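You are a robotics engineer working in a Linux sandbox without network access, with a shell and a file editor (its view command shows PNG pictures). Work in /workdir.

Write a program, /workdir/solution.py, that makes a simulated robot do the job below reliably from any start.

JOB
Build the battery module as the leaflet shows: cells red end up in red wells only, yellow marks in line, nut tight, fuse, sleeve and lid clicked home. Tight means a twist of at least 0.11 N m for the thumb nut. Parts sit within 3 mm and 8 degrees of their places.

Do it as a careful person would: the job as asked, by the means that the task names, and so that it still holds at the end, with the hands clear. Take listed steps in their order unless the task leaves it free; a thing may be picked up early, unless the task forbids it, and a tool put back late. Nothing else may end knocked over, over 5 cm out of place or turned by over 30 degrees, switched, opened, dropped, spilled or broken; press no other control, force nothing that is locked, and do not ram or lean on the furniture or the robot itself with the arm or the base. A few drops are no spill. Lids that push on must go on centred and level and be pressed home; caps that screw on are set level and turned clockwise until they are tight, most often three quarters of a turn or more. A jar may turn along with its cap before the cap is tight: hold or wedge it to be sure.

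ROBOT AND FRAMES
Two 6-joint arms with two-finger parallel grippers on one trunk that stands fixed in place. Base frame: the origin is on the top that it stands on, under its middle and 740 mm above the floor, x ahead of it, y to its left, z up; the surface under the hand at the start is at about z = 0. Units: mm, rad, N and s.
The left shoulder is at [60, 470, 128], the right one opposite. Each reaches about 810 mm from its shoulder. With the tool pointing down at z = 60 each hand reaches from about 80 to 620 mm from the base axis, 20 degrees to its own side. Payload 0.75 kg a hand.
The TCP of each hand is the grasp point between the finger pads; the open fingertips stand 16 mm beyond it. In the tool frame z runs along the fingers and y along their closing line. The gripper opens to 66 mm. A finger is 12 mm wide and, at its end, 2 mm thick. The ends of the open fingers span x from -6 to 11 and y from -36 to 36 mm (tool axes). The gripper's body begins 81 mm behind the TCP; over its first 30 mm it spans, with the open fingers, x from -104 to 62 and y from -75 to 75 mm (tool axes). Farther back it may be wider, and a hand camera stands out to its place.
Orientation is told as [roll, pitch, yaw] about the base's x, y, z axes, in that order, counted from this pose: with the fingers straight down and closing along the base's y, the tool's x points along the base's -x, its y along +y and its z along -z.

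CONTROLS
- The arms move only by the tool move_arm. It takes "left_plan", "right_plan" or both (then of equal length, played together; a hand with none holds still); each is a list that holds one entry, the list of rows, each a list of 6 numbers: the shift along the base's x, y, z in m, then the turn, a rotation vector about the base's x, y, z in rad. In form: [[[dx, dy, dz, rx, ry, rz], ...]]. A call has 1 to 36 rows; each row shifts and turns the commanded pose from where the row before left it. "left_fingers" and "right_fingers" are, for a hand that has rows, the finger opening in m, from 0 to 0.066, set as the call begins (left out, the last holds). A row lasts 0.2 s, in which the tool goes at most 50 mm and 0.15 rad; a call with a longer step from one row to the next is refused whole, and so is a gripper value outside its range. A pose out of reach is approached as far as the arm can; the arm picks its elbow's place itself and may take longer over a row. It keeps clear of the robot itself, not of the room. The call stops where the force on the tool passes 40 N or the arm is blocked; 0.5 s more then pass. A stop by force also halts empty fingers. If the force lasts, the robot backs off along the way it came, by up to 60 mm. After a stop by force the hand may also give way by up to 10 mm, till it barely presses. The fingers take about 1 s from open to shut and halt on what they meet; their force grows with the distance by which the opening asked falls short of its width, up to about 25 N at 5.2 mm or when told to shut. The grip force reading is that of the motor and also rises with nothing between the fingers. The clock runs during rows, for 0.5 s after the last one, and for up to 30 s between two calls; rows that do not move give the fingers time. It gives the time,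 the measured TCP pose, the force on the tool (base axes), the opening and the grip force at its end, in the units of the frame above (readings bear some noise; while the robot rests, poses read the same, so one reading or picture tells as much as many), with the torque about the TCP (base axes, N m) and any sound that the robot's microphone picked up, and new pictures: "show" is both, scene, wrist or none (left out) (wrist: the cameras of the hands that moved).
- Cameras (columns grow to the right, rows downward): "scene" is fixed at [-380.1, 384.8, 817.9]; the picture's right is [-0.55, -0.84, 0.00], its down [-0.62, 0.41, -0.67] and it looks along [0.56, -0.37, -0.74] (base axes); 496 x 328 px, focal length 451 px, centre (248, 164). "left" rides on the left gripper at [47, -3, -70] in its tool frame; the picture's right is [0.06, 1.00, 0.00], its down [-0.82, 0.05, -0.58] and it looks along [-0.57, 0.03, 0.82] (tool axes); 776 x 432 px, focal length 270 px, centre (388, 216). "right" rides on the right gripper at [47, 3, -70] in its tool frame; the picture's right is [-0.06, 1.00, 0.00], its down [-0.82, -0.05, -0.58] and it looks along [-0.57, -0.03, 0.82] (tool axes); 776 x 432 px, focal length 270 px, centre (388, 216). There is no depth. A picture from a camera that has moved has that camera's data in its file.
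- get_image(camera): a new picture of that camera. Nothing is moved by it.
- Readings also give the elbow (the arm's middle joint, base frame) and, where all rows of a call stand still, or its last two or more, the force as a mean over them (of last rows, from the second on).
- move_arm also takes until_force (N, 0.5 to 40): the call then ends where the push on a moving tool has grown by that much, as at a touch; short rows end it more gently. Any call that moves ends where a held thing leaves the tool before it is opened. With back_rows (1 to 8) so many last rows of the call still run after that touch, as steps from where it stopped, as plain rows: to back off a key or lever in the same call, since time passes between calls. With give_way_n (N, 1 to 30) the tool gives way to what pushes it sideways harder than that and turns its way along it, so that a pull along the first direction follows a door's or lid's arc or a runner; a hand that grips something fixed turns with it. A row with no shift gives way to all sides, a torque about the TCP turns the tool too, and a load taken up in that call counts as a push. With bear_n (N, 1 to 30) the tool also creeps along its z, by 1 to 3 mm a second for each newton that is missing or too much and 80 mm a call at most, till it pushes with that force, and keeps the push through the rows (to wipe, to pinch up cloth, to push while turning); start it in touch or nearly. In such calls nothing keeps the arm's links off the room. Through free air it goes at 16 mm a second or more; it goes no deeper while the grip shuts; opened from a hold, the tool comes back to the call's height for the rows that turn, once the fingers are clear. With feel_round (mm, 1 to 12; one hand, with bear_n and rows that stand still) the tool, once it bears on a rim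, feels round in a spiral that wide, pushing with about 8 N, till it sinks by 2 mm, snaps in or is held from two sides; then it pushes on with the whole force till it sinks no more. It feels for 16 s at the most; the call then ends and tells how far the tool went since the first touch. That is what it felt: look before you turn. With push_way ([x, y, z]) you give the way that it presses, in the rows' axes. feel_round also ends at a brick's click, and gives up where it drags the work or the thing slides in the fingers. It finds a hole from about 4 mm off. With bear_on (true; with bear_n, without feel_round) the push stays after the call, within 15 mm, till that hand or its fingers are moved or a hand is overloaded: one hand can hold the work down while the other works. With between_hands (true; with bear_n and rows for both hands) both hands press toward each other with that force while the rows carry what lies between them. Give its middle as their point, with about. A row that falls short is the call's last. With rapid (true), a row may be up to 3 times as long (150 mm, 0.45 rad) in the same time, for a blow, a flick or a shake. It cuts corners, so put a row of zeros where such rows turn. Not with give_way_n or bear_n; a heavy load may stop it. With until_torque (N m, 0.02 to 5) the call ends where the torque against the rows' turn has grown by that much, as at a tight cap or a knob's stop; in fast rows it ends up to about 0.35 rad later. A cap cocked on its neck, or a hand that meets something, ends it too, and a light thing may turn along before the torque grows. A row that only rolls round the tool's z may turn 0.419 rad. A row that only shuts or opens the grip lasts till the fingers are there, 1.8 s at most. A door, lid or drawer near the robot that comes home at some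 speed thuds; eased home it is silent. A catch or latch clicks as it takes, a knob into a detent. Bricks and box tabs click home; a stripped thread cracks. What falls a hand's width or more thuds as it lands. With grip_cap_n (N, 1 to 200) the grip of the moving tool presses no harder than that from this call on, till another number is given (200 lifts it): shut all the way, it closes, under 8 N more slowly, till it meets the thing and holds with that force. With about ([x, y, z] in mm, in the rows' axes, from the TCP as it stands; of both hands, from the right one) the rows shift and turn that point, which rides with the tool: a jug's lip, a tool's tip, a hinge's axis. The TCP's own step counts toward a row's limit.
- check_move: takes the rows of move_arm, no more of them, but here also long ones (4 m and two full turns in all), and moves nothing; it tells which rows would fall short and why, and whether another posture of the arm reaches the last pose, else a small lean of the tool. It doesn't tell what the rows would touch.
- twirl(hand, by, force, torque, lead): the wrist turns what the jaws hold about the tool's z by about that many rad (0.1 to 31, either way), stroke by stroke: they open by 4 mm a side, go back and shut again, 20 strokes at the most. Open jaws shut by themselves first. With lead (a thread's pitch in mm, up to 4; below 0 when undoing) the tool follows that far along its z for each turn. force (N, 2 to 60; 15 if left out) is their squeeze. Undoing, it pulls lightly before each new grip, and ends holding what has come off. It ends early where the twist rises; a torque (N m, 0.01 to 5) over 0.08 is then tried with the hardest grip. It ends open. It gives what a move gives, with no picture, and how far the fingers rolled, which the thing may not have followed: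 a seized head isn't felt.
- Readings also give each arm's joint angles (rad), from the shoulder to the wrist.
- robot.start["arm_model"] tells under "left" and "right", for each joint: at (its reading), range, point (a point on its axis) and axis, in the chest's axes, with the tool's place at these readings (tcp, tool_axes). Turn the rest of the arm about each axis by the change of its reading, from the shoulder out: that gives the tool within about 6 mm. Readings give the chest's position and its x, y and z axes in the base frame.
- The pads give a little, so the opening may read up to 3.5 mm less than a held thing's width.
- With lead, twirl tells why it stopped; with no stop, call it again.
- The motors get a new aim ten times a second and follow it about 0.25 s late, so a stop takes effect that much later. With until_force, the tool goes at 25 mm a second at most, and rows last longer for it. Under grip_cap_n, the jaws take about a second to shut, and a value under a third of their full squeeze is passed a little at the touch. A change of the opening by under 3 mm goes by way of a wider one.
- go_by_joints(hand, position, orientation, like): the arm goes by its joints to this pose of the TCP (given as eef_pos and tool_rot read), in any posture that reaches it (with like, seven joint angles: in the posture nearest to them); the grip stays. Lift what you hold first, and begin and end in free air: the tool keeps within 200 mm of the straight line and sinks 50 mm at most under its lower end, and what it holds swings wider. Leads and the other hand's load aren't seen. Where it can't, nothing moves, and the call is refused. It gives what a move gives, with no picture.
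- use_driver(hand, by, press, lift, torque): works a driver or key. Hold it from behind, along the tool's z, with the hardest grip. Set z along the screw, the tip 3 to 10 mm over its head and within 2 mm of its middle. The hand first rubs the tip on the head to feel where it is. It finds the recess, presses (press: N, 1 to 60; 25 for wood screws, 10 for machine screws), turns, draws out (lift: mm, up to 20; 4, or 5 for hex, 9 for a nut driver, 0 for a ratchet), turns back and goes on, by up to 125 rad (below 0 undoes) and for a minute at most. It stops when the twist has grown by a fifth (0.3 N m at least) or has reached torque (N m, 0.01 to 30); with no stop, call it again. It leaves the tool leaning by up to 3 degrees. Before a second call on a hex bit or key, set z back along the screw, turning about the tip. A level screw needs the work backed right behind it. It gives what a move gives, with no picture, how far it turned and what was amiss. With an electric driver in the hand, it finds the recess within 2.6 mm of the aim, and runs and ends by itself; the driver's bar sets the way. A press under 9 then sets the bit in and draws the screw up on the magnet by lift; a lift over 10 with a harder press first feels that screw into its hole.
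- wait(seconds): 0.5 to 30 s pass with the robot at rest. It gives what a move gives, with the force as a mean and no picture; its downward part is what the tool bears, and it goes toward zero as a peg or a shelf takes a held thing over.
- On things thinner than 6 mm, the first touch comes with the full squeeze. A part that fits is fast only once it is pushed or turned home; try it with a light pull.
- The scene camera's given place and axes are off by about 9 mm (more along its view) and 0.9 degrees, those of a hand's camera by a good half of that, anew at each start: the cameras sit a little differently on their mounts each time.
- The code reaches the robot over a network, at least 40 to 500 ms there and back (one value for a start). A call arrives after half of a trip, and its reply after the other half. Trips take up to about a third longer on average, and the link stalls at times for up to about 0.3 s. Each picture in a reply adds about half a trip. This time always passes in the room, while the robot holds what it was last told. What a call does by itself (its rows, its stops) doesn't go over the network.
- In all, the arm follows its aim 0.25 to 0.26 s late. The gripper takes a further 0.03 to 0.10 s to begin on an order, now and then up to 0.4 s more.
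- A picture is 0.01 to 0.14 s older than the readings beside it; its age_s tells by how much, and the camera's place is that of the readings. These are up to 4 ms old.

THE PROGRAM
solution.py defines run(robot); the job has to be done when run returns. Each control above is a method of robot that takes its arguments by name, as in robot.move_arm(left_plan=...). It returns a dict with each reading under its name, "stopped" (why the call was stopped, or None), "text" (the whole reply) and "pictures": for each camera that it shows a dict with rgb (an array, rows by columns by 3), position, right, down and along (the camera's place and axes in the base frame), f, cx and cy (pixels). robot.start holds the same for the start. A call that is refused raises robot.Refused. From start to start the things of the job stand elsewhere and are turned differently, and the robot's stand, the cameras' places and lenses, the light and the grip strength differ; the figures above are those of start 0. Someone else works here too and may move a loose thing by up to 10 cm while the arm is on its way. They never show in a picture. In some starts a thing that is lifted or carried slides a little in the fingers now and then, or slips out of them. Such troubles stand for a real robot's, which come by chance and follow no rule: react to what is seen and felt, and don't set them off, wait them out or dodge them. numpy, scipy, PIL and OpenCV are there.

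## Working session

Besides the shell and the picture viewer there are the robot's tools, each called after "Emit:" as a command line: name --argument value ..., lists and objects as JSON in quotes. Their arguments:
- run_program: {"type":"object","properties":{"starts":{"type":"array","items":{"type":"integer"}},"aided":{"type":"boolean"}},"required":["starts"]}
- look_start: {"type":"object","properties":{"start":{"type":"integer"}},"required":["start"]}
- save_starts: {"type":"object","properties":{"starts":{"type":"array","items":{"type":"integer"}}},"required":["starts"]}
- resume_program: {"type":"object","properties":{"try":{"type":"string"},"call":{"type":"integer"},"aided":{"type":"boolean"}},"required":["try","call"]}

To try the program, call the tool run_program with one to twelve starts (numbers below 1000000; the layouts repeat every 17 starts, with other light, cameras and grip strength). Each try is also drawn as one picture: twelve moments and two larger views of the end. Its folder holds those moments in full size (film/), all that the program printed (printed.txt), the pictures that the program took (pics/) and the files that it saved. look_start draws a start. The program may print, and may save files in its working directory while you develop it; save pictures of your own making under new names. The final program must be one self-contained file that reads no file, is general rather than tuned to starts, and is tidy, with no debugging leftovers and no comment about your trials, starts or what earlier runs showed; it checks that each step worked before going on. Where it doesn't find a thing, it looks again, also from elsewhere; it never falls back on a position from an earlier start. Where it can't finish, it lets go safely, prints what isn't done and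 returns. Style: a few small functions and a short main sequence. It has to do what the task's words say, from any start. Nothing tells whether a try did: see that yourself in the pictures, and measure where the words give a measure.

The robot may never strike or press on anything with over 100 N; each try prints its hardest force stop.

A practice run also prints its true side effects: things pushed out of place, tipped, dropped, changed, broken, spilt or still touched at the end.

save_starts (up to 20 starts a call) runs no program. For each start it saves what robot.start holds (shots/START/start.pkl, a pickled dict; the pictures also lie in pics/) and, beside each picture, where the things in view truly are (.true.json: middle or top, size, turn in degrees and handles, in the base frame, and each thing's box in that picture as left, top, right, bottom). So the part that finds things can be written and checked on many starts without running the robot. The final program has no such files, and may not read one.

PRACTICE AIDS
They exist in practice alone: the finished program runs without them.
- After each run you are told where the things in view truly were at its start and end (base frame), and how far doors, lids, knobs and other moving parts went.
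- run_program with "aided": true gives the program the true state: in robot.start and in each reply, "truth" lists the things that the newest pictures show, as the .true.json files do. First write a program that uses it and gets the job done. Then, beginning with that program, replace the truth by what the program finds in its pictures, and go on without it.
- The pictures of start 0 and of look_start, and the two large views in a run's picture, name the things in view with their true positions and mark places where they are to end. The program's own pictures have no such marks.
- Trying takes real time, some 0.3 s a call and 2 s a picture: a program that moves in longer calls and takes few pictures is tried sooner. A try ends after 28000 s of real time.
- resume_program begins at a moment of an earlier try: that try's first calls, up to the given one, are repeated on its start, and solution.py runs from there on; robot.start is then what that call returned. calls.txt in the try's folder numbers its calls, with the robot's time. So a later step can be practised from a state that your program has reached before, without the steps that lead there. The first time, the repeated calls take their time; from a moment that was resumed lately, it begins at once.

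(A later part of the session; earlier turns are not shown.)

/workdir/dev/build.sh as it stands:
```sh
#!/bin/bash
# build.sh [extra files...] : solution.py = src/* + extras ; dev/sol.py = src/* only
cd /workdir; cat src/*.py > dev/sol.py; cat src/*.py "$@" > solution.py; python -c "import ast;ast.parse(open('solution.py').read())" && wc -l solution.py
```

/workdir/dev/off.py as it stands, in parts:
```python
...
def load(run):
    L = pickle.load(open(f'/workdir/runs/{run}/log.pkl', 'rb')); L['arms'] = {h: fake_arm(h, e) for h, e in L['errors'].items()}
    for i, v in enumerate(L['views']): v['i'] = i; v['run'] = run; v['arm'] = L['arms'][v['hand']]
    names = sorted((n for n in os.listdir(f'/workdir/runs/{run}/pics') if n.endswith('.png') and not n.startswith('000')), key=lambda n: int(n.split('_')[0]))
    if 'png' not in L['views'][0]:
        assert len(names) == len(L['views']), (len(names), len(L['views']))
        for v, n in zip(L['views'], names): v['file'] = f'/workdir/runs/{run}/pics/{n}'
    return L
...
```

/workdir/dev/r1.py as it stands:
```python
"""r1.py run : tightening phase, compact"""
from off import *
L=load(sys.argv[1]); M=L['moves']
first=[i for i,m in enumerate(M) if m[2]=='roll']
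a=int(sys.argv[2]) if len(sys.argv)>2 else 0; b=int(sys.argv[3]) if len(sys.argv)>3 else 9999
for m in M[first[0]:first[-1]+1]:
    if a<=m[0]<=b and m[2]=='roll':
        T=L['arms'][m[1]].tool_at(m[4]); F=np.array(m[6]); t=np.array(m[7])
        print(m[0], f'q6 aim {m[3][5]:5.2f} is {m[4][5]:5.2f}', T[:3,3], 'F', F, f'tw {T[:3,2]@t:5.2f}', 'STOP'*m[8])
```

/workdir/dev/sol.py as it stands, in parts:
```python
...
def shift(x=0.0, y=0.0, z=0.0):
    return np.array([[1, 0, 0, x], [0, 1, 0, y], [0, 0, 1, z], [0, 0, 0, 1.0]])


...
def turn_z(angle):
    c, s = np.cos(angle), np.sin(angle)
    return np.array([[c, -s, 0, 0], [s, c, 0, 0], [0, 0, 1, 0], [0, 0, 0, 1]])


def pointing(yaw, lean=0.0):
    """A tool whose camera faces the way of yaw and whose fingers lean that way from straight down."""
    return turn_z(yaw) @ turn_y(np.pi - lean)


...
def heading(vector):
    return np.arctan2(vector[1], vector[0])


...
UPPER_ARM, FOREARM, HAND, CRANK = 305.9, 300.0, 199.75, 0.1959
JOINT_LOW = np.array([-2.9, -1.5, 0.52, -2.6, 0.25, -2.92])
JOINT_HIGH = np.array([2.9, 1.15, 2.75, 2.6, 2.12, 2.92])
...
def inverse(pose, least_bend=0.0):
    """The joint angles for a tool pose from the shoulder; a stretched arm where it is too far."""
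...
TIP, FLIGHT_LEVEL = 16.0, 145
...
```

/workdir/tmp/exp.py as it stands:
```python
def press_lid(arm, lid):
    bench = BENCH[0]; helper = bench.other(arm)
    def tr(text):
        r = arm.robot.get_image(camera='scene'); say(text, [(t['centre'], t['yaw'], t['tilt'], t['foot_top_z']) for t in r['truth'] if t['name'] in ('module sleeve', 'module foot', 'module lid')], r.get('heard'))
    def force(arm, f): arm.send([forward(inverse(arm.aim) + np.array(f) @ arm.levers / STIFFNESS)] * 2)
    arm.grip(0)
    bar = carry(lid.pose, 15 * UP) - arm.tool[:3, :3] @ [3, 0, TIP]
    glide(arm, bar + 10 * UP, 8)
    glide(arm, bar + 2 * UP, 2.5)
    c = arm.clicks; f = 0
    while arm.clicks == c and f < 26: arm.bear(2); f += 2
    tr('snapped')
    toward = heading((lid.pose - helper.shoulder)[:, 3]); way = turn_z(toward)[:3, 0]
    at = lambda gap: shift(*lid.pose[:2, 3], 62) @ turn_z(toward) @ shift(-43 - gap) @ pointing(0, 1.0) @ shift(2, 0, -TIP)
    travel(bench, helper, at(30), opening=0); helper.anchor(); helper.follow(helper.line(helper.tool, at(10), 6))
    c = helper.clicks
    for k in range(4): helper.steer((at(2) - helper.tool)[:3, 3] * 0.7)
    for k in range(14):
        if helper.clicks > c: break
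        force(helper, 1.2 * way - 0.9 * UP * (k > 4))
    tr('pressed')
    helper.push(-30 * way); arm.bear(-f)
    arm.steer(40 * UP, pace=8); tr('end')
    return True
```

```bash
cd /workdir && grep -v ' fit ' runs/041_start55/notes.txt | awk '/heard/{p=1} p' | sed 's/\.0\b//g' | cut -c1-150
```

```text
  47 r bear       [290.7  -2.5 184.9   0.8 -13.3  91.2] F [-0.9  0.1 11.4] w 0  {'heard': 'snap, pop'}
snapped [([284, -2, 93], -88, 1, [25, 162]), ([284, -4, 161], -89, 1, [153, 170]), ([281, -1, 30], -90, 0, [8, 53])] None
TROUBLE 48 a pose is out of reach
PLAN 48 1.3 0s left lid build [293.   5. 175.   0. -15. -90.] [293.   5. 175.   0. -15. -90.]
  49 r travel     [ 300.4 -450.7  249.1    0.3  -16.8    0.1] F [3.6 2.4 4.5] w 0  
  50 l travel     [291.6   4.6 224.3   0.3 -15.4 -89.7] F [-7.1 11.5 -5.9] w 50  
  52 l take_hold  [292.7   7.7 198.1   0.1 -13.9 -89.1] F [ 1.3 -2.1 -1. ] w 22  
  54 l glide      [292.3   7.6 192.6   0.1 -13.7 -89. ] F [  7.2 -11.    2.8] w 22  
  55 l glide      [291.8   8.7 182.3  -0.1 -13.6 -88.9] F [  8.1 -11.8   3.1] w 22  
  56 l glide      [292.    8.4 178.3  -0.  -13.7 -88.9] F [  7.5 -12.1   3.4] w 22  
  57 l glide      [290.6   8.3 176.7  -0.1 -13.6 -89.1] F [  7.7 -12.4   2.6] w 22  
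  58 l grip       [290.2   8.9 176.3   0.1 -13.7 -89.1] F [  7.6 -12.2   2.9] w 7  
  59 l lift       [289.3  10.2 201.2  -0.1 -13.4 -89.3] F [-3.4  5.8 -6.8] w 7  
  61 l travel     [292.5   5.3 207.4   0.1 -14.8 -89.5] F [-8.7 13.4 -6.8] w 7  
  63 l line_up    [293.4   5.2 205.9  -0.1 -15.  -89.6] F [  5.1 -12.2   3.4] w 7  
  65 l glide      [293.7   5.  203.7   0.1 -15.5 -89.5] F [  7.2 -11.3   7.3] w 7  
  66 l glide      [293.4   3.4 202.9   0.4 -16.2 -89.6] F [ 5.8 -7.6  7.7] w 7  
  67 l glide      [292.6   2.7 202.3   0.6 -16.8 -90.4] F [ 4.7 -8.6 10.7] w 7  
   level 28.1 offset [0 0] miss [-0.8 -0.3] False
  69 l insert     [292.1   6.7 206.8   0.2 -15.8 -90.3] F [-7.4 11.3 -5.7] w 7  
  70 l line_up    [292.6   4.3 203.1   0.7 -17.7 -90. ] F [  6.9 -12.3   4.7] w 7  
  72 l glide      [293.4   2.7 202.4   1.1 -18.4 -90. ] F [ 4.5 -8.6  5.9] w 7  
  73 l glide      [292.8   2.7 202.3   1.1 -18.8 -90.1] F [ 5.3 -9.2  7.4] w 7  
  74 l glide      [291.7   2.2 202.2   1.5 -19.5 -90.8] F [ 4.  -9.   8.3] w 7  
  75 l glide      [291.5   1.8 202.1   1.7 -19.8 -91. ] F [ 3.5 -8.4  9.6] w 7  
  76 l glide      [291.2   1.7 201.9   1.9 -20.6 -91.3] F [ 1.6 -8.2 12.3] w 7  
   level 25.6 offset [0 0] miss [-1.7 -1.6] False
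  78 l insert     [293.5   7.4 202.1   1.3 -18.9 -91. ] F [-7.7 10.4 -5.4] w 7  
  79 l line_up    [294.9   4.  201.6   1.3 -19.8 -89.2] F [ 4.  -4.6  1.1] w 7  
  81 l glide      [294.5   3.9 197.6   1.4 -19.9 -89.1] F [ 5.2 -6.6  2.1] w 7  
  82 l glide      [294.3   3.3 194.5   1.4 -19.9 -89.1] F [ 3.6 -3.4  3.2] w 7  
  83 l glide      [294.5   3.7 188.8   1.4 -19.9 -89. ] F [ 5.  -5.2  2.7] w 7  
  85 l glide      [294.2   3.3 188.4   1.3 -20.  -89. ] F [1.1 0.8 2.7] w 7  
  86 l glide      [294.2   2.8 186.8   1.4 -20.  -88.9] F [2.5 1.1 4.1] w 7  
  87 l glide      [293.6   2.8 183.6   1.4 -20.  -89. ] F [ 2.7 -1.6  3.7] w 7  
  88 l glide      [293.8   2.5 182.7   1.5 -20.1 -89. ] F [ 2.8 -0.1  5.2] w 7  
  89 l glide      [294.2   1.7 182.8   1.6 -20.4 -89.1] F [ 3.6 -2.5  7. ] w 7  
  90 l glide      [294.2   1.5 182.5   1.7 -20.7 -89.1] F [ 5.5 -4.1  9.6] w 7  
   level 6.3 offset [0.5 0. ] miss [ 0.5 -0.8] False
  91 l insert     [290.7   2.5 185.5   1.3 -19.9 -89.4] F [-5.3  9.6 -5.7] w 7  
  92 l line_up    [293.1   2.3 201.6   1.2 -19.3 -87.6] F [-6.7 11.7 -6.3] w 7  
  94 l glide      [290.9   1.9 198.9   1.  -19.1 -87.4] F [ 6.3 -8.7  3. ] w 7  
  95 l glide      [290.7   2.8 195.9   0.9 -18.8 -87.6] F [ 6.1 -9.7  2.1] w 7  
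  96 l glide      [291.    2.8 192.6   0.9 -18.9 -87.7] F [  5.6 -10.7   1.7] w 7  
  97 l glide      [291.6   3.3 189.3   0.9 -19.  -87.7] F [  7.  -12.8   1.7] w 7  
  99 l glide      [292.2   3.4 186.9   0.9 -19.1 -87.8] F [ 3.1 -8.   1.5] w 7  
  100 l glide      [292.7   2.5 184.    1.1 -19.5 -87.7] F [ 4.5 -6.5  2.7] w 7  
  101 l glide      [292.7   1.9 180.8   1.1 -19.6 -87.6] F [ 2.9 -5.9  1.5] w 7  
  102 l glide      [292.6   1.9 179.6   1.1 -19.6 -87.6] F [ 4.3 -6.3  2.4] w 7  
   level 3.2 offset [-0.5  0.4] miss [ 0.1 -0. ] True
  103 l grip       [292.5   2.  179.5   1.2 -19.5 -87.9] F [ 2.7 -4.6  1.7] w 15  
  104 l let_go     [293.    2.6 208.5   1.  -19.4 -88.1] F [-5.9 10.1 -4.9] w 15  
  105 l let_go     [293.3   2.6 233.9   1.1 -19.6 -87.8] F [-7.4 11.1 -6.3] w 66  
  107 l grip       [294.    2.4 234.2   1.1 -19.6 -87.6] F [-5.   8.  -3.6] w 0  
  108 l glide      [294.4   1.5 228.4   1.1 -19.6 -87.3] F [ 4.7 -6.1  3.6] w 0  
  109 l glide      [292.6   1.2 221.2   1.  -19.3 -87.2] F [ 5.3 -7.1  2.6] w 0  
  110 l glide      [292.2   1.9 212.    0.9 -19.  -87.1] F [  7.3 -11.8   3.9] w 0  
  111 l glide      [292.1   1.2 203.9   0.9 -19.1 -87.7] F [  6.1 -11.1   3.4] w 0  
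  112 l glide      [292.9   1.8 196.8   1.  -19.1 -87.7] F [  6.1 -10.6   2.8] w 0  
  113 l glide      [292.8   1.5 193.7   1.  -19.1 -87.7] F [  8.1 -11.8   2.8] w 0  
  114 l glide      [292.9   1.5 191.9   1.1 -19.2 -87.6] F [  6.3 -10.    3.9] w 0  
  115 l glide      [292.9   1.9 188.7   0.9 -19.1 -87.6] F [  6.8 -10.5   2.7] w 0  
  116 l glide      [292.9   1.2 188.2   1.1 -19.3 -87.5] F [  8.  -10.    4.1] w 0  
  117 l glide      [292.8   1.2 188.    1.1 -19.4 -87.5] F [  7.8 -10.2   4.8] w 0  
  118 l glide      [293.    1.4 188.    1.2 -19.6 -88. ] F [  6.  -11.1   4.7] w 0  
  119 l glide      [293.1   1.3 188.    1.2 -19.7 -88. ] F [ 6.6 -8.4  4.6] w 0  
  120 l glide      [293.    1.2 188.    1.2 -19.7 -88. ] F [ 6.7 -8.4  4.1] w 0  
  121 l glide      [292.8   1.5 188.    1.3 -19.9 -87.9] F [ 7.7 -9.7  5.7] w 0  
  122 l glide      [292.9   1.3 187.9   1.3 -20.  -87.9] F [ 6.6 -9.6  5.4] w 0  
  123 l glide      [292.8   1.2 187.    1.4 -20.  -87.9] F [ 8.  -9.5  6.3] w 0  
  124 l bear       [292.7   1.5 186.8   1.2 -20.  -87.9] F [ 4.2 -6.6  4.9] w 0  
  125 l bear       [292.6   1.6 186.8   1.3 -20.  -87.7] F [ 5.5 -8.   7.6] w 0  
  126 l bear       [292.5   2.  186.8   1.3 -20.  -87.8] F [ 3.4 -6.5  8.5] w 0  
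  127 l bear       [292.    3.  186.7   1.5 -19.8 -87.9] F [ 2.  -1.5  8.1] w 0  
  128 l bear       [291.6   3.3 186.8   1.3 -19.7 -87.8] F [ 3.6 -5.1 12.7] w 0  
  129 l bear       [291.3   3.3 186.8   1.3 -19.7 -87.8] F [ 4.3 -7.2 12.7] w 0  
  130 l bear       [291.1   3.4 186.7   1.3 -19.7 -87.8] F [ 4.5 -8.8 16.8] w 0  
  131 l bear       [290.7   3.9 186.9   1.3 -19.6 -87.8] F [ 4.3 -8.7 18. ] w 0  
  132 l bear       [290.6   4.6 186.8   1.3 -19.3 -87.7] F [-0.6  2.2 14.9] w 0  
  133 l bear       [290.2   4.3 186.8   1.2 -19.4 -87.7] F [  6.2 -11.   23.6] w 0  
  134 l bear       [290.2   4.5 186.7   1.2 -19.4 -87.8] F [ 2.5 -4.4 21.7] w 0  
  135 l bear       [290.4   5.2 186.8   1.2 -19.1 -87.8] F [-1.7  0.6 19.4] w 0  
  136 l bear       [290.    5.7 187.    1.1 -19.  -87.8] F [-1.2  1.4 22. ] w 0  
snapped [([283, 2, 93], -87, 2, [24, 162]), ([282, 4, 161], -88, 2, [152, 171]), ([281, 0, 31], -90, 0, [8, 54])] None
TROUBLE 137 a pose is out of reach
PLAN 137 2.8 0s right lid build [293.  -4. 176.  -0. -15.  91.] [293.  -4. 176.  -0. -15.  91.]
  138 l travel     [302.  447.9 253.9   0.1 -17.7  -0.2] F [ 5.2 -1.1  3.1] w 0  
  139 r travel     [290.7  -6.8 218.6   0.  -14.6  90.1] F [ -6.5 -11.9  -4.4] w 50.5  
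  141 r take_hold  [291.8  -2.3 196.1  -0.6 -15.3  92.5] F [2.1 5.2 3.2] w 22.5  
  143 r glide      [292.3  -1.2 189.3  -0.7 -15.4  92.4] F [1.4 2.7 4.2] w 22.5  
  144 r glide      [291.8  -2.1 180.3  -0.7 -15.3  92.6] F [2.3 5.5 3. ] w 22.5  
  145 r glide      [292.3  -1.8 176.6  -0.8 -15.4  92.5] F [1.8 2.9 4.2] w 22.5  
  146 r grip       [292.1  -1.9 176.3  -0.8 -15.4  92.5] F [-0.5 -2.7  2.7] w 7  
  147 r lift       [291.4  -1.9 195.3  -0.2 -14.6  92.9] F [ -7.7 -12.7  -6.9] w 7  
  149 r travel     [291.3  -5.2 204.6   0.3 -13.7  91.4] F [1.1 2.2 0.2] w 7  
  151 r line_up    [291.3  -5.7 203.4  -0.2 -14.3  91.4] F [ 6.  12.   6.1] w 7  
  153 r glide      [291.7  -5.1 199.4  -0.3 -14.5  91.2] F [3.2 6.2 2. ] w 7  
  154 r glide      [291.7  -5.3 197.2  -0.3 -14.5  91.1] F [2.9 6.9 3.1] w 7  
  155 r glide      [292.2  -5.2 191.2  -0.3 -14.4  90.9] F [3.6 9.2 3.1] w 7  
  156 r glide      [292.   -5.4 188.7  -0.1 -14.4  90.9] F [3.7 9.2 3.7] w 7  
  158 r glide      [292.1  -5.5 186.1  -0.1 -14.4  90.9] F [4.5 8.1 2.5] w 7  
  159 r glide      [292.2  -5.6 183.3  -0.1 -14.4  90.8] F [ 5.2 10.8  3.9] w 7  
  160 r glide      [292.5  -6.1 183.   -0.3 -14.5  90.8] F [ 6.  11.9  6.1] w 7  
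  161 r glide      [292.9  -6.2 182.8  -0.3 -14.6  90.8] F [3.4 7.8 7.3] w 7  
  162 r glide      [293.   -6.7 182.7  -0.6 -14.8  90.7] F [4.7 7.5 8.1] w 7  
  163 r glide      [291.5  -5.6 178.   -0.6 -15.   90.8] F [2.2 3.1 3.1] w 7  
   level 2.7 offset [0 0] miss [-0.6  0. ] True
  164 r grip       [291.9  -6.4 175.9  -0.6 -14.4  90.8] F [-1.  -4.6  0.4] w 15  
  165 r let_go     [291.6  -6.5 197.2  -0.3 -14.1  91.2] F [ -6.6 -11.3  -5.3] w 15  
  166 r let_go     [293.2  -5.6 222.2  -0.4 -14.3  91.6] F [ -7.  -14.1  -6.9] w 65.8  
  168 r grip       [295.   -5.9 222.9  -0.4 -14.2  91.4] F [-1.7 -3.6 -1.1] w 0  
  169 r glide      [296.   -4.1 217.7  -0.4 -14.6  90.9] F [3.9 4.7 4.6] w 0  
  170 r glide      [292.9  -3.3 211.8  -0.3 -14.3  90.7] F [4.6 8.4 4. ] w 0  
  171 r glide      [292.2  -3.3 202.3  -0.1 -14.   90.6] F [6.  8.7 3.1] w 0  
  172 r glide      [291.9  -3.  194.   -0.1 -14.   90.5] F [6.6 9.7 4.4] w 0  
  173 r glide      [291.6  -2.8 190.3  -0.1 -13.9  90.5] F [ 5.8 11.8  4.8] w 0  
  174 r glide      [292.   -2.4 189.6  -0.3 -14.1  90.6] F [4.9 9.7 3.8] w 0  
  175 r glide      [292.   -2.5 187.3  -0.3 -13.9  90.7] F [ 4.9 10.1  2.9] w 0  
  176 r bear       [291.8  -3.1 185.5  -0.2 -13.9  90.6] F [4.  9.  3.7] w 0  
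  177 r bear       [291.   -4.2 185.5  -0.  -13.6  90.8] F [2.5 6.5 5. ] w 0  
  178 r bear       [291.3  -3.8 184.6   0.  -13.8  90.9] F [ 4.1 10.2  6.6] w 0  
  179 r bear       [291.4  -3.9 184.4   0.  -13.8  90.9] F [ 7.1 10.4  8.2] w 0  
  180 r bear       [291.2  -4.3 184.5   0.1 -13.7  90.9] F [1.7 3.5 8.1] w 0  
  181 r bear       [291.1  -5.8 184.8   0.2 -13.4  90.9] F [ 1.9  3.5 10.2] w 0  
  182 r bear       [291.5  -5.3 184.6   0.  -13.5  90.9] F [ 0.4  2.3 10.2] w 0  
  183 r bear       [291.3  -4.8 184.5   0.  -13.7  90.9] F [ 5.4 11.7 15.9] w 0  
  184 r bear       [291.2  -5.1 184.6   0.1 -13.6  90.9] F [ 0.1  2.6 13.2] w 0  
  185 r bear       [291.1  -5.7 184.6   0.1 -13.5  90.7] F [-1.1 -0.3 13.7] w 0  
  186 r bear       [291.1  -5.9 184.6   0.2 -13.5  90.7] F [ 1.7  5.8 19.1] w 0  
  187 r bear       [291.1  -6.1 184.7   0.2 -13.4  90.7] F [ 1.7  3.8 19.3] w 0  
  188 r bear       [291.   -6.2 184.7   0.2 -13.4  90.7] F [-0.8  0.3 18.6] w 0  
snapped [([284, -2, 93], -89, 1, [25, 161]), ([283, -3, 161], -90, 1, [153, 170]), ([280, -1, 31], -90, 0, [8, 53])] None
TROUBLE 189 a pose is out of reach
PLAN 189 4.2 0s left lid build [292.   1. 175.  -0.  15.  91.] [292.   1. 175.  -0.  15.  91.]
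  190 r travel     [ 301.4 -449.4  248.8    0.3  -16.8    0.1] F [5.8 1.4 4.8] w 0  
  191 l travel     [291.1   0.  224.8  -0.3  14.7  90.4] F [-6.3 11.7 -5.3] w 50.2  
  193 l take_hold  [291.7   4.4 200.5  -0.7  15.   90.1] F [  7.4 -14.3   3.2] w 22.2  
  195 l glide      [290.8   6.5 192.9  -0.7  15.   90. ] F [  7.6 -12.4   3.4] w 22.2  
  196 l glide      [290.3   7.4 185.3  -0.7  14.9  89.8] F [  7.4 -14.4   3.2] w 22.2  
  197 l glide      [290.9   6.6 177.9  -0.9  15.2  89.7] F [ 4.9 -9.   2.9] w 22.2  
  198 l glide      [290.7   6.6 176.9  -0.9  15.2  89.7] F [ 5.4 -9.5  3.1] w 22.2  
  199 l grip       [290.8   6.7 177.   -0.9  15.2  89.7] F [ 2.7 -6.   1.1] w 7  
  200 l lift       [290.7   7.3 203.6  -0.9  15.1  89.5] F [-5.9  8.6 -6.4] w 7  
  202 l travel     [294.1   1.5 209.1  -0.2  13.6  90.3] F [-6.6 13.2 -7.4] w 7  
  204 l line_up    [293.6   1.2 209.2   0.1  13.8  90.6] F [ 2.3 -4.   0. ] w 7  
  206 l glide      [293.7   1.4 200.8   0.2  13.5  90.7] F [  8.4 -13.6   2.4] w 7  
  207 l glide      [293.4   1.6 195.1   0.2  13.4  90.9] F [  9.8 -14.6   2.1] w 7  
  208 l glide      [293.4   1.9 191.5   0.2  13.6  91. ] F [  8.4 -13.3   2.2] w 7  
  209 l glide      [293.1   1.9 188.    0.2  13.5  91. ] F [  8.5 -13.4   2.1] w 7  
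  211 l glide      [293.    2.  185.7   0.2  13.4  90.8] F [  8.2 -11.6   2.7] w 7  
  212 l glide      [293.3   1.6 183.9   0.1  13.6  90.8] F [  7.7 -12.7   2.9] w 7  
  213 l glide      [292.6   2.1 180.8   0.1  13.5  90.8] F [  9.3 -13.    2.5] w 7  
  214 l glide      [292.3   2.2 178.7   0.1  13.4  90.2] F [ 5.1 -9.4  1.1] w 7  
   level 3.3 offset [0 0] miss [-0.8  0.5] True
  215 l grip       [292.7   1.6 178.9  -0.1  13.7  90.1] F [  6.1 -11.    1.9] w 15  
  216 l let_go     [292.7   1.2 206.7  -0.3  14.1  90.1] F [-5.7  8.6 -5.2] w 15  
  217 l let_go     [292.6   1.4 236.4  -0.4  14.5  90.8] F [-7.3 11.9 -5.7] w 65.8  
  219 l grip       [293.1   0.4 236.7  -0.5  14.8  90.7] F [-2.6  3.5 -0.4] w 0  
  220 l glide      [292.1   2.9 227.3   0.1  13.8  90.9] F [ 5.  -8.7  1.6] w 0  
  221 l glide      [291.9   5.8 219.5   0.1  13.7  90.6] F [  7.6 -14.5   5.6] w 0  
  222 l glide      [292.7   6.1 211.4   0.1  13.6  90.5] F [  8.  -14.1   4.3] w 0  
  223 l glide      [292.3   7.1 203.8  -0.1  13.7  90.7] F [  9.  -13.8   4.5] w 0  
  224 l glide      [292.1   7.  196.2  -0.1  13.7  90.8] F [  9.2 -12.7   4.2] w 0  
  225 l glide      [292.2   7.1 193.3  -0.1  13.7  90.7] F [  7.2 -11.8   3.9] w 0  
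  226 l glide      [292.8   6.4 191.7  -0.2  14.   90.7] F [  6.9 -11.    4.3] w 0  
  227 l glide      [292.2   6.6 189.6  -0.2  13.9  90.6] F [  6.8 -10.2   3.5] w 0  
  228 l glide      [291.9   6.9 186.6  -0.2  13.8  90.1] F [  6.6 -11.3   4.7] w 0  
  229 l glide      [292.1   6.5 186.2  -0.3  13.9  90. ] F [  5.  -11.5   4.3] w 0  
  230 l bear       [292.3   6.2 186.   -0.3  14.   89.9] F [  6.2 -10.1   5. ] w 0  
  231 l bear       [291.4   7.7 184.6  -0.2  13.9  89.9] F [  5.3 -10.2   6.6] w 0  
  232 l bear       [291.2   8.1 184.7  -0.2  13.8  89.9] F [ 4.3 -6.7  5.5] w 0  
  233 l bear       [291.1   8.2 184.7  -0.1  13.7  89.9] F [-1.1 -0.8  4.2] w 0  
  234 l bear       [290.9   8.4 184.7  -0.1  13.7  89.9] F [ 2.1 -5.4  8.6] w 0  
  235 l bear       [290.9   8.5 184.6   0.   13.7  89.9] F [ 2.9 -6.5 10.1] w 0  
  236 l bear       [290.9   8.6 184.5   0.1  13.7  90. ] F [-0.6 -1.1  9. ] w 0  
  237 l bear       [290.7   8.8 184.3   0.2  13.8  90.1] F [ 0.1 -1.3 10.5] w 0  
  238 l bear       [290.8   9.1 184.3   0.2  13.6  90. ] F [ 1.3 -2.9 13.7] w 0  
  239 l bear       [290.6   9.7 184.3   0.2  13.6  90. ] F [-0.6  1.5 13.9] w 0  
  240 l bear       [290.9   9.4 184.3   0.1  13.8  90. ] F [ 5.7 -9.9 20.4] w 0  
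  241 l bear       [290.7   9.6 184.3   0.1  13.6  90. ] F [-0.6 -2.4 18.4] w 0  
  242 l bear       [290.3  10.1 184.4   0.2  13.6  90. ] F [-2.3  2.4 16.6] w 0  
snapped [([283, 2, 93], -89, 1, [25, 161]), ([283, 2, 161], -90, 1, [153, 169]), ([280, 0, 31], -90, 0, [8, 53])] None
TROUBLE 243 a pose is out of reach
PLAN 243 4.9 0s right lid build [293.  -3. 176.   0.  15. -89.] [293.  -3. 176.   0.  15. -89.]
  244 l travel     [301.7 447.8 253.8  -0.1 -17.4   0.2] F [ 4.  -2.9  4.1] w 0  
  245 r travel     [290.8  -4.8 220.5   0.4  15.4 -89.4] F [ -6.  -12.1  -6.3] w 50  
  247 r take_hold  [291.2  -1.7 200.4   0.   16.  -90.3] F [1.9 3.6 4.4] w 22  
  249 r glide      [291.5  -0.6 191.8   0.   16.  -90.4] F [2.4 1.8 3.9] w 22  
  250 r glide      [291.7   0.2 184.9  -0.1  16.  -90.4] F [-0.1  1.6  2.9] w 22  
  251 r glide      [291.3  -0.3 175.8  -0.1  15.8 -90.4] F [0.2 4.4 4.3] w 22  
  252 r grip       [291.   -1.3 175.3  -0.2  15.7 -90.3] F [-4.9 -8.   0.1] w 7  
  253 r lift       [291.4  -1.3 196.9  -0.7  14.8 -89.8] F [ -6.5 -13.1  -7. ] w 7  
  255 r travel     [290.7  -4.3 203.2   0.3  13.3 -89.8] F [ -6.4 -11.7  -5.7] w 7  
  257 r line_up    [291.3  -3.5 202.1   0.6  13.3 -89.5] F [-4.3 -8.6 -1.8] w 7  
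  259 r glide      [291.4  -2.9 199.3   0.8  13.2 -89. ] F [-0.6  3.2  3.6] w 7  
  260 r glide      [291.8  -3.  195.4   0.8  13.2 -88.9] F [-0.1  4.8  4.3] w 7  
  261 r glide      [291.6  -3.  191.2   0.7  13.1 -88.8] F [1.4 5.9 3.9] w 7  
  262 r glide      [291.9  -3.2 188.4   0.7  13.1 -88.7] F [1.7 5.2 2.9] w 7  
  263 r glide      [292.4  -3.7 187.4   0.6  13.1 -88.7] F [1.9 7.1 3.2] w 7  
  265 r glide      [292.1  -4.1 184.8   0.6  13.  -88.7] F [3.4 8.3 2.4] w 7  
  266 r glide      [292.8  -4.7 182.2   0.6  13.1 -88.8] F [ 4.8 13.3  7.1] w 7  
  267 r glide      [293.1  -5.1 182.1   0.7  13.1 -88.8] F [ 3.5 11.2  7.8] w 7  
  268 r glide      [293.5  -5.5 182.    0.9  13.3 -88.9] F [4.  6.6 8. ] w 7  
  269 r glide      [294.3  -5.3 181.5   1.2  13.6 -88.9] F [ 4.2  5.9 11.3] w 7  
   level 7.4 offset [0 0] miss [ 1.4 -0.9] False
  270 r insert     [292.9  -7.  183.5   0.5  12.7 -89. ] F [ -6.7 -11.   -5.9] w 7  
  271 r line_up    [291.2  -5.4 194.9   1.   11.9 -89.6] F [-5.3 -9.9 -5.6] w 7  
  273 r glide      [291.9  -4.4 191.5   1.2  12.1 -89.4] F [3.  7.7 1.9] w 7  
  274 r glide      [292.1  -3.9 187.8   1.4  12.1 -89.2] F [1.8 6.4 3.9] w 7  
  275 r glide      [291.9  -4.8 185.2   1.3  12.  -89.2] F [2.9 8.4 2.9] w 7  
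  277 r glide      [292.   -4.9 182.9   1.3  12.  -89.1] F [3.4 9.3 3.3] w 7  
  278 r glide      [293.7  -4.3 182.3   1.4  12.3 -89.4] F [ 5.2 11.   7.4] w 7  
  279 r glide      [293.9  -4.9 182.2   1.6  12.5 -89.5] F [6.8 9.9 7.9] w 7  
  280 r glide      [294.1  -5.3 182.1   1.8  12.9 -89.4] F [7.  9.9 8.7] w 7  
  281 r glide      [293.9  -5.7 181.7   1.9  13.1 -89.7] F [6.  8.1 9.7] w 7  
   level 7.7 offset [0 0] miss [ 1.3 -0.9] False
  282 r insert     [289.8  -7.2 183.8   1.2  12.  -89.5] F [ -5.3 -11.3  -7.3] w 7  
  283 r line_up    [289.3  -4.8 195.    1.3  10.8 -89.2] F [ -6.3 -13.2  -7.7] w 7  
  285 r glide      [290.3  -3.9 192.7   1.7  10.9 -89.1] F [0.8 4.7 3.2] w 7  
  286 r glide      [291.2  -3.2 189.9   1.6  11.2 -89. ] F [-0.3  2.2  3.4] w 7  
  287 r glide      [291.8  -4.4 185.3   1.6  11.  -89.1] F [0.5 6.  4. ] w 7  
  289 r glide      [292.5  -4.  183.2   1.6  11.2 -89.1] F [1.  4.3 3.2] w 7  
  290 r glide      [294.7  -4.3 182.    1.7  11.3 -89.3] F [3.1 9.  7.9] w 7  
  291 r glide      [295.2  -4.7 181.7   1.9  11.5 -89.3] F [4.7 9.1 9.3] w 7  
   level 7.7 offset [0.5 0. ] miss [ 2.1 -0.1] False
  292 r insert     [292.7  -7.2 185.3   1.4  10.6 -89.4] F [ -5.7 -11.9  -6.8] w 7  
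  293 r line_up    [290.3  -5.3 195.2   2.1   9.7 -88.5] F [ -6.3 -14.6  -7.6] w 7  
  295 r glide      [290.9  -3.6 193.6   2.4  10.1 -88.4] F [2.  3.7 3.2] w 7  
  296 r glide      [291.1  -3.4 188.6   2.5  10.  -88.2] F [1.  5.1 2.7] w 7  
  297 r glide      [291.3  -3.3 187.4   2.5  10.1 -88.3] F [1.  4.4 2.5] w 7  
  299 r glide      [291.   -3.6 183.3   2.4   9.9 -88. ] F [-0.8  1.2  0.4] w 7  
  300 r glide      [291.8  -3.7 183.2   2.4  10.  -87.9] F [3.2 8.3 7.2] w 7  
  301 r glide      [293.7  -3.7 182.5   2.6  10.3 -88.1] F [ 5.3 11.2  9.9] w 7  
   level 8.5 offset [-0.5  0.4] miss [1.8 0.3] False
  302 r insert     [291.5  -6.2 188.4   2.    9.6 -88.1] F [ -7.5 -12.2  -7. ] w 7  
  303 r line_up    [289.3  -4.5 196.1   2.5   8.7 -89.4] F [ -5.6 -13.2  -7.8] w 7  
  305 r glide      [289.9  -4.1 194.    2.5   8.8 -89.3] F [1.6 6.8 3.2] w 7  
  306 r glide      [290.5  -3.9 191.    2.6   8.9 -89.3] F [-0.8  2.3  1.2] w 7  
  307 r glide      [290.6  -3.8 188.    2.5   8.9 -89.2] F [0.7 6.4 2.8] w 7  
  308 r glide      [291.2  -4.3 186.8   2.4   8.9 -89.1] F [-0.2  6.5  2.8] w 7  
  310 r glide      [292.8  -4.8 182.9   2.4   8.8 -89.2] F [2.8 9.3 3.9] w 7  
  311 r glide      [293.3  -5.2 182.4   2.6   9.  -89.2] F [ 6.6 12.1  8.1] w 7  
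  312 r glide      [293.6  -5.4 182.    2.8   9.2 -89.3] F [ 5.1 11.6  9.6] w 7  
   level 7.9 offset [ 0.1 -0.8] miss [ 1.5 -0.5] False
  313 r insert     [291.8  -7.8 185.6   2.2   8.4 -89.4] F [ -6.  -10.9  -7. ] w 7  
  314 r line_up    [290.4  -5.9 195.2   2.6   7.7 -90.7] F [ -6.2 -14.3  -7.5] w 7  
  316 r line_up    [288.5  -3.  196.4   2.9   6.1 -90.6] F [ -7.1 -14.2  -7.6] w 7  
  318 r glide      [289.3  -2.2 193.6   3.1   6.2 -90.3] F [1.4 8.  3.2] w 7  
  319 r glide      [290.3  -2.1 190.1   3.1   6.2 -90.1] F [1.  7.1 3.4] w 7  
  320 r glide      [290.7  -2.1 186.4   3.    6.2 -90.1] F [1.7 7.6 4.3] w 7  
  322 r glide      [293.1  -3.  183.    3.    6.2 -90.3] F [1.4 8.3 3.8] w 7  
  323 r glide      [293.4  -3.4 182.7   3.1   6.3 -90.3] F [ 4.7 11.6  7.2] w 7  
  324 r glide      [294.   -3.7 182.7   3.3   6.6 -90.4] F [ 5.4 12.   9. ] w 7  
  325 r glide      [294.2  -4.  182.5   3.5   6.8 -90.5] F [ 4.7 11.5 10.6] w 7  
   level 8 offset [0.6 0.7] miss [ 1.6 -0.9] False
  326 r insert     [291.6  -6.  187.2   2.9   5.9 -90.7] F [ -7.9 -14.   -7.2] w 7  
  327 r line_up    [290.7  -5.  196.2   3.1   5.5 -89. ] F [ -7.  -14.4  -7.7] w 7  
  329 r line_up    [288.3  -2.5 196.8   3.3   3.9 -88.9] F [ -7.4 -14.6  -8.4] w 7  
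  331 r glide      [288.3  -2.4 194.9   3.3   3.8 -88.6] F [ 2.7 10.2  3.4] w 7  
  332 r glide      [289.1  -2.3 190.4   3.3   3.8 -88.3] F [1.4 8.1 3.5] w 7  
  333 r glide      [290.4  -2.5 187.5   3.4   3.8 -88.4] F [ 2.5 10.8  4.1] w 7  
  335 r glide      [291.8  -3.2 183.3   3.2   3.7 -88.6] F [ 4.8 15.5  4.9] w 7  
  336 r glide      [291.3  -4.  183.1   3.4   3.9 -88.6] F [ 6.7 12.5  5.8] w 7  
  337 r glide      [292.1  -4.  183.    3.6   4.  -88.6] F [ 6.2 13.3  8.2] w 7  
  338 r glide      [292.2  -4.2 182.9   3.8   4.1 -88.6] F [ 6.5 12.1  9.4] w 7  
  339 r glide      [292.6  -4.9 182.5   4.    4.5 -88.7] F [ 5.1 10.2 11.3] w 7  
   level 8 offset [-1.1 -0.2] miss [ 1.4 -1.5] False
  340 r insert     [290.5  -6.2 186.    3.2   3.8 -88.9] F [ -6.  -12.7  -7.1] w 7  
  341 r line_up    [289.8  -4.1 195.4   3.2   2.8 -88.5] F [ -7.7 -15.2  -8.4] w 7  
  343 r line_up    [288.1  -2.  196.7   3.3   0.9 -88.1] F [ -7.2 -15.5  -8.5] w 7  
  345 r glide      [288.6  -1.7 193.5   3.3   0.9 -87.5] F [ 2.8 13.   4.1] w 7  
  346 r glide      [290.4  -2.1 188.3   3.2   0.8 -87.3] F [-1.5  3.9 -1.2] w 7  
  348 r glide      [291.6  -2.5 184.8   3.2   0.7 -87.4] F [ 4.1 14.   4.7] w 7  
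  349 r glide      [293.3  -3.  182.9   3.2   0.7 -87.4] F [ 5.3 17.8  6.6] w 7  
  350 r glide      [293.6  -3.5 182.8   3.3   0.9 -87.4] F [ 5.7 17.2  7.6] w 7  
  351 r glide      [293.8  -4.  182.6   3.4   1.  -87.4] F [ 5.2 11.7  8. ] w 7  
  352 r glide      [294.7  -3.8 182.5   3.7   1.2 -87.5] F [ 6.  12.4 10.2] w 7.2  
   level 7.8 offset [ 1.  -0.7] miss [ 1.1 -0.8] False
  353 r insert     [293.5  -4.8 188.7   3.3   0.8 -87.7] F [ -7.6 -15.4  -9.3] w 7  
  354 r line_up    [290.5  -2.6 197.    3.3  -0.6 -90.9] F [ -8.4 -16.8  -9. ] w 7  
  356 r line_up    [288.5  -0.6 197.9   3.4  -2.  -91.2] F [-2.1 -3.7 -1.3] w 7  
  358 r glide      [289.1  -0.1 195.4   3.4  -2.1 -91. ] F [ 2.8 10.4  4.2] w 7  
  359 r glide      [290.1  -0.4 188.3   3.4  -2.4 -90.8] F [ 4.5 14.4  4.9] w 7  
  361 r glide      [290.6  -0.5 184.    3.3  -2.5 -90.9] F [ 6.6 20.4  6.8] w 7  
  362 r glide      [291.7  -0.6 183.9   3.3  -2.4 -90.9] F [ 5.3 17.9  6.5] w 7  
  363 r glide      [293.   -1.3 183.2   3.4  -2.2 -91. ] F [ 6.1 18.1  8.6] w 7  
  364 r glide      [292.7  -2.  183.    3.5  -1.9 -91.1] F [ 7.5 16.5  9.7] w 7  
  365 r glide      [292.9  -2.3 182.9   3.7  -1.9 -91.3] F [ 7.4 13.9 11.6] w 7  
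   level 7.3 offset [-0.4  1.3] miss [ 1.2 -1.5] False
  366 r insert     [291.2  -3.3 190.2   3.3  -2.3 -91.4] F [ -8.  -17.5  -9.2] w 7  
  367 r line_up    [288.8  -3.6 196.8   2.1  -4.8 -90.9] F [ -6.6 -15.9  -9.2] w 7  
  369 r line_up    [287.3  -6.6 195.9   2.4  -6.3 -91. ] F [1.  1.8 0.8] w 7  
  371 r line_up    [284.8 -13.9 193.6   2.   -9.2 -91.1] F [ -5.4 -12.3  -5.1] w 7  
  373 r glide      [286.2 -11.2 188.4   1.9  -9.6 -90.5] F [ -8.  -14.3  -6.8] w 7  
  375 r glide      [287.9  -9.6 184.4   1.7 -10.1 -90.3] F [ -9.5 -17.1  -7. ] w 7  
  376 r glide      [290.8  -7.4 181.3   1.5 -10.5 -90.1] F [ -8.8 -17.3  -6.1] w 7  
  377 r glide      [292.7  -4.3 178.7   1.7 -10.5 -90.3] F [ -3.3 -10.3  -3.5] w 7  
   level 3.7 offset [-0.7 -1.3] miss [ 0.3 -2.3] True
  378 r grip       [294.1  -3.6 174.6   1.6 -10.6 -90.3] F [ 0.9  0.5 -0.2] w 15  
  379 r let_go     [292.5 -13.9 200.7   1.8 -10.1 -90.6] F [-3.2 -5.9 -1. ] w 15  
  380 r let_go     [290.5 -21.1 210.6   1.8 -10.7 -90.4] F [ 5.5 12.6  3.2] w 66  
  382 r grip       [290.6 -22.1 209.1   1.7 -11.1 -90.5] F [-1.  -1.2 -4.2] w 0  
  383 r glide      [290.9 -21.4 209.1   2.  -10.8 -90.6] F [-0.5 -1.7 -2.8] w 0  
  384 r glide      [291.  -21.  209.2   2.  -10.7 -90.7] F [-0.5 -3.6 -2.8] w 0  
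  385 r glide      [292.1 -17.4 208.1   2.4  -9.8 -90.8] F [3.  4.7 3.8] w 0  
  386 r glide      [291.7 -14.9 201.8   2.1 -10.5 -90.9] F [-2.1 -8.8 -2.2] w 0  
  387 r glide      [292.  -12.7 198.9   2.1 -10.2 -91.2] F [-1.4 -5.5 -0.4] w 0  
  388 r glide      [292.4 -12.  195.6   2.  -10.5 -91.2] F [-1.1 -5.   0.6] w 0  
  389 r glide      [291.8 -12.7 200.2   2.2 -10.1 -91.3] F [0.4 0.3 0. ] w 0  
  390 r glide      [291.1 -11.8 197.6   2.  -10.2 -91.1] F [-1.7 -3.   1.1] w 0  
  391 r glide      [291.3 -10.9 196.7   2.1 -10.2 -91. ] F [-0.5 -1.6  1.1] w 0  
  392 r glide      [291.3 -11.1 194.1   2.  -10.6 -90.9] F [ 1.6  1.4 -2.8] w 0  
  393 r glide      [289.9 -10.6 193.7   2.  -10.7 -90.9] F [ 1.9  2.2 -2.5] w 0  
  394 r glide      [289.6 -11.1 194.9   2.  -10.7 -90.9] F [-1.2 -1.8 -0.7] w 0  
  395 r glide      [289.9 -10.5 196.6   2.1 -10.2 -90.7] F [-1.  -1.9  2. ] w 0  
  396 r glide      [290.6  -9.1 195.    2.2 -10.1 -90.7] F [-1.2 -0.8  0.4] w 0  
  397 r glide      [290.6 -10.1 195.1   2.1 -10.3 -90.6] F [-1.6  0.9 -1. ] w 0  
  398 r glide      [290.7 -10.3 194.5   2.  -10.5 -90.6] F [-0.5  2.1 -1.7] w 0  
  399 r glide      [290.2 -10.6 194.8   2.  -10.5 -90.7] F [-0.3  0.7 -1.3] w 0  
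  400 r glide      [291.3  -8.4 191.5   2.1 -10.2 -90.6] F [-1.8 -2.3  1.1] w 0  
  401 r glide      [292.5  -7.3 189.8   2.3 -10.2 -90.6] F [-1.2 -2.   1.6] w 0  
peak MB 182 cpu 30
```

```bash
cd /workdir
cd dev && cat > /tmp/r.py <<'E'
from sol import *
np.set_printoptions(precision=2, suppress=True)
sh=shift(60,470,128)
for fy in (100,0,-100):
  for z in (62,90,120):
    row=[]
    for lean in (0.6,0.7,0.8,0.9,1.0):
        p=shift(285,fy,z); toward=heading((p-sh)[:,3])
        m=9
        for gap in (30,0):
            T=p@turn_z(toward)@shift(-43-gap)@pointing(0,lean)@shift(2,0,-TIP)
            q=inverse(inv(sh)@T); s=np.minimum(q-JOINT_LOW,JOINT_HIGH-q); m=min(m,s.min())
        row.append(f'{m:.2f}/j{s.argmin()} q4={q[4]:.2f}')
    print(fy,z,row)
print(JOINT_LOW,JOINT_HIGH)
E
PYTHONPATH=. python3 /tmp/r.py; sed -n '/^JOINT_LOW/,$p' ../src/10_geometry.py | head -12; sed -n 1,30p ../src/45_ways.py; python3 - <<'E'
import json,glob
S=set()
for f in glob.glob('/workdir/shots/*/pics/*scene.true.json'):
    for t in json.load(open(f)):
        if isinstance(t,dict) and t.get('name')=='module foot': S.add(tuple(t['centre'][:2]))
print(sorted(S))
E
```

```text
JOINT_LOW = np.array([-2.9, -1.5, 0.52, -2.6, 0.25, -2.92])
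JOINT_HIGH = np.array([2.9, 1.15, 2.75, 2.6, 2.12, 2.92])
FRICTION_BAND = np.array([4.4, 11.2, 5.9, 2.0, 1.5, 4.0]) / 1000
STIFFNESS = np.array([43, 265, 227, 78, 37, 10]) * 1000
MILLI = np.array([1, 1, 1, 1e-3, 1e-3, 1e-3])


def forward(q):
    """The tool's pose from the shoulder."""
    upper, fore = q[1] + CRANK, q[1] + q[2]
    wrist = shift(UPPER_ARM * np.sin(upper) + FOREARM * np.sin(fore), 0,
                  UPPER_ARM * np.cos(upper) + FOREARM * np.cos(fore))

# ---------------------------------------------------------------- keeping clear

MAP_CORNER, MAP_STEP, MAP_SIZE = np.array([-250, -800]), 2, np.array([520, 800])
MARGINS = np.array([1, 4, 9, 18])
HAND_BODY = np.array([(x, y, -76) for x in (-25, 0, 25) for y in np.linspace(-78, 78, 11)]
                     + [(x, y, -73) for x in (45, 64) for y in (-10, 10)]
                     + [(x, y, z) for x, z in ((-45, -88), (-65, -86), (-90, -86), (-112, -108)) for y in (-25, 0, 25)]
                     + [(x, y, z) for x in (-35, 35) for y in (-35, 35) for z in (-150, -190, -230)])
FINGER_LEVELS = np.array([0, 5, 10, 16, 24, 34, 46, 60, 74])
HAND_MARGINS = np.r_[[2] * len(HAND_BODY), np.tile(FINGER_LEVELS > 30, 12)]
TIP, FLIGHT_LEVEL = 16.0, 145


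def hand_points(opening):
    """Points on the outside of the hand, in the tool's frame."""
    up = FINGER_LEVELS
    return np.vstack([HAND_BODY] + [np.c_[across, finger * (opening / 2 + thick), TIP - up]
                                    for across in (-5 - 0.3 * up, 1 + 0 * up, 8 + 0.25 * up)
                                    for finger in (-1, 1) for thick in (0 * up, np.maximum(2, 0.5 + 0.48 * up))])


def map_cells(points):
    return tuple(np.clip(np.rint((points[:, :2] - MAP_CORNER) / MAP_STEP), 0, MAP_SIZE - 1).astype(int).T)


def disc(radius):
    return cv2.getStructuringElement(cv2.MORPH_ELLIPSE, (int(radius // MAP_STEP * 2 + 1),) * 2)


[]Traceback (most recent call last):
  File "/tmp/r.py", line 1, in <module>
    from sol import *
  File "/workdir/dev/sol.py", line 12, in <module>
    import cv2
ModuleNotFoundError: No module named 'cv2'
```

```bash
cd /workdir/dev && cp /tmp/r.py r1.py && python r1.py; grep -ho "module foot middle \[[^]]*\]" -r ../runs/02[4-8]_*/*.txt 2>/dev/null | sort | uniq -c | head -3; python - <<'E'
import pickle,glob
print(sorted({tuple(pickle.load(open(f,'rb'))['states'][0]['jig'][:2,3].round(-1).astype(int).tolist()) for f in glob.glob('/workdir/runs/02[6-8]_*/log.pkl')}))
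E
```

```text
100 62 ['0.01/j4 q4=0.27', '-0.15/j4 q4=0.11', '-0.54/j3 q4=0.06', '-0.54/j3 q4=0.24', '-0.54/j3 q4=0.44']
100 90 ['0.13/j4 q4=0.38', '-0.02/j4 q4=0.23', '-0.19/j4 q4=0.06', '-0.54/j3 q4=0.11', '-0.54/j3 q4=0.30']
100 120 ['0.25/j4 q4=0.50', '0.10/j4 q4=0.35', '-0.06/j4 q4=0.19', '-0.23/j4 q4=0.02', '-0.54/j3 q4=0.15']
0 62 ['0.07/j4 q4=0.35', '-0.10/j4 q4=0.19', '-0.54/j4 q4=0.02', '-0.54/j3 q4=0.16', '-0.54/j3 q4=0.34']
0 90 ['0.16/j4 q4=0.44', '0.00/j4 q4=0.28', '-0.16/j4 q4=0.11', '-0.54/j3 q4=0.06', '-0.54/j3 q4=0.23']
0 120 ['0.27/j4 q4=0.54', '0.11/j4 q4=0.38', '-0.05/j4 q4=0.22', '-0.22/j4 q4=0.05', '-0.54/j3 q4=0.12']
-100 62 ['0.19/j4 q4=0.50', '0.03/j4 q4=0.33', '-0.14/j4 q4=0.16', '-0.54/j3 q4=0.01', '-0.54/j3 q4=0.19']
-100 90 ['0.27/j4 q4=0.57', '0.11/j4 q4=0.41', '-0.06/j4 q4=0.24', '-0.23/j4 q4=0.07', '-0.54/j3 q4=0.11']
-100 120 ['0.36/j4 q4=0.66', '0.20/j4 q4=0.49', '0.03/j4 q4=0.32', '-0.14/j4 q4=0.15', '-0.54/j3 q4=0.02']
[-2.9  -1.5   0.52 -2.6   0.25 -2.92] [2.9  1.15 2.75 2.6  2.12 2.92]
[(190, -50), (240, -150), (240, -50), (240, 0), (280, -50), (280, 0), (280, 50), (290, -100), (290, -50), (290, 0), (290, 50), (290, 100)]
```

```bash
cd /workdir && sed -i 's/toward = heading((lid.pose - helper.shoulder)\[:, 3\])/toward = -1.65/; s/pointing(0, 1.0)/pointing(0, 0.97)/' tmp/exp.py && echo 'STEP_BUDGET = 110' >> tmp/exp.py && dev/build.sh dev/debug.py tmp/resume.py tmp/exp.py
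```

```text
1764 solution.py
```

Emit:
resume_program --try "028_start55" --call 713 --aided true

```text
start 55: the program ran to its end; ended at 1211 s after 65 calls; force stops 0; side effects: none; picture: runs/042_start55/film.png
truly, at the start (base frame, mm): battery cell middle [114.0, 324.0, 35.0], turned 66.0 degrees; battery cell middle [345.0, 283.0, 43.0], turned -110.0 degrees; battery cell middle [411.0, 312.0, 43.0], turned -110.0 degrees; battery cell middle [328.0, 236.0, 43.0], turned -110.0 degrees; battery cell middle [377.0, 218.0, 43.0], turned -110.0 degrees; battery cell middle [178.0, 83.0, 35.0], turned 96.0 degrees; battery cell middle [394.0, 265.0, 43.0], turned -110.0 degrees; link plate middle [248.0, -146.0, 25.0], turned -2.0 degrees; contact pillar middle [368.0, -396.0, 8.0], turned 122.0 degrees; control board middle [486.0, -256.0, 23.0], turned -48.0 degrees; thumb nut middle [163.0, 12.0, 10.0], turned -96.0 degrees; module sleeve middle [407.0, -108.0, 68.0], turned -7.0 degrees; module lid middle [494.0, -255.0, 8.0], turned -146.0 degrees; module foot middle [281.0, 0.0, 31.0], turned -90.0 degrees; cell board middle [361.0, 250.0, 11.0], turned -110.0 degrees; parts board middle [260.0, -295.0, 8.0], turned -90.0 degrees
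truly, at the end (base frame, mm): link plate middle [284.0, -1.0, 110.0], turned -90.0 degrees; control board middle [284.0, -1.0, 122.0], turned -92.0 degrees; thumb nut middle [284.0, -1.0, 133.0], turned -133.0 degrees; pink fuse middle [283.0, -28.0, 135.0], turned -94.0 degrees; module sleeve middle [284.0, -1.0, 93.0], turned -89.0 degrees; module lid middle [284.0, -1.0, 161.0], turned -90.0 degrees; parts board middle [260.0, -295.0, 8.0], turned -90.0 degrees; cell board middle [358.0, 252.0, 11.0], turned -109.0 degrees; ring binder middle [660.0, -600.0, 159.0], turned -88.0 degrees; pencil middle [693.0, -444.0, 89.0], turned -29.0 degrees; pen middle [696.0, -475.0, 75.0], turned 29.0 degrees
```

```bash
cd /workdir && grep -v ' fit ' runs/042_start55/notes.txt | awk '/heard/{p=1} p' | sed 's/\.0\b//g; s/  */ /g' | cut -c1-150 | head -32
```

```text
 46 r bear [291.9 -1.4 184.4 0.5 -13.9 91. ] F [ 4.2 7.5 16.9] w 0 {'heard': 'snap, pop'}
snapped [([284, -1, 93], -88, 1, [25, 161]), ([284, -2, 161], -89, 1, [153, 169]), ([281, -1, 30], -90, 0, [8, 53])] None
 48 l travel [300.3 88.5 71.7 0.6 -55.6 -94.9] F [2.1 0. 3.5] w 0 
 49 l press_lid [298.2 70. 70.1 -0.1 -55.8 -94.1] F [-5.3 5.6 2. ] w 0 
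 50 l press_lid [297.9 63.2 69.3 -0. -55.7 -94.3] F [-4.8 6.4 1.8] w 0 
 51 l press_lid [297.4 61.8 69.7 -0. -55.7 -94.2] F [-5.9 9.2 2.2] w 0 
 52 l press_lid [297.6 61.7 69.7 -0. -55.7 -94.2] F [-4.2 8.2 4.1] w 0 
 53 l press_lid [297.8 61.5 69.6 -0. -55.7 -94.2] F [-7.3 11.8 5.3] w 0 
 54 l force [298.3 61.6 69.4 -0. -55.6 -94.2] F [-4.4 12.4 5. ] w 0 
 55 l force [298.7 61.4 69.4 0.2 -55.6 -94.4] F [-3.5 13.9 5.9] w 0 
 56 l force [298.7 61.4 69.5 0.1 -55.6 -94.3] F [-2.9 15.1 5.3] w 0 
 57 l force [298.8 61.4 69.5 0.1 -55.6 -94.3] F [-3.7 16.2 3.9] w 0 
 58 l force [298.8 61.3 69.6 0.1 -55.6 -94.3] F [-2.9 17.9 4.3] w 0 {'heard': 'snap'}
pressed [([285, -2, 93], -89, 1, [25, 161]), ([284, -3, 161], -90, 1, [153, 169]), ([281, -1, 31], -91, 0, [8, 53])] None
 60 l press_lid [283.6 73.9 67.9 -1.9 -55.9 -95.3] F [ 6.5 -6.3 -4.4] w 0 {'heard': 'pop'}
 61 r bear [292.5 -0.6 184.8 0.4 -14.2 91. ] F [2.6 3.5 1.8] w 0 
 62 r press_lid [291.5 -2.8 227.3 -0. -14.5 91.9] F [ -6.6 -14. -6.4] w 0 
end [([284, -1, 93], -89, 0, [25, 160]), ([284, -1, 161], -90, 0, [153, 168]), ([280, 0, 31], -90, 0, [8, 53])] None
truth [([285, 0, 162], -89, 0, [154, 169])]
 64 l travel [301.1 448.5 251.2 -0.2 -17.5 0.2] F [ 5.1 -2. 2.5] w 0 
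 65 r travel [ 299.7 -450.1 249.3 0.3 -16.9 0.2] F [5.3 1.5 5.5] w 0 
peak MB 178 cpu 3
```

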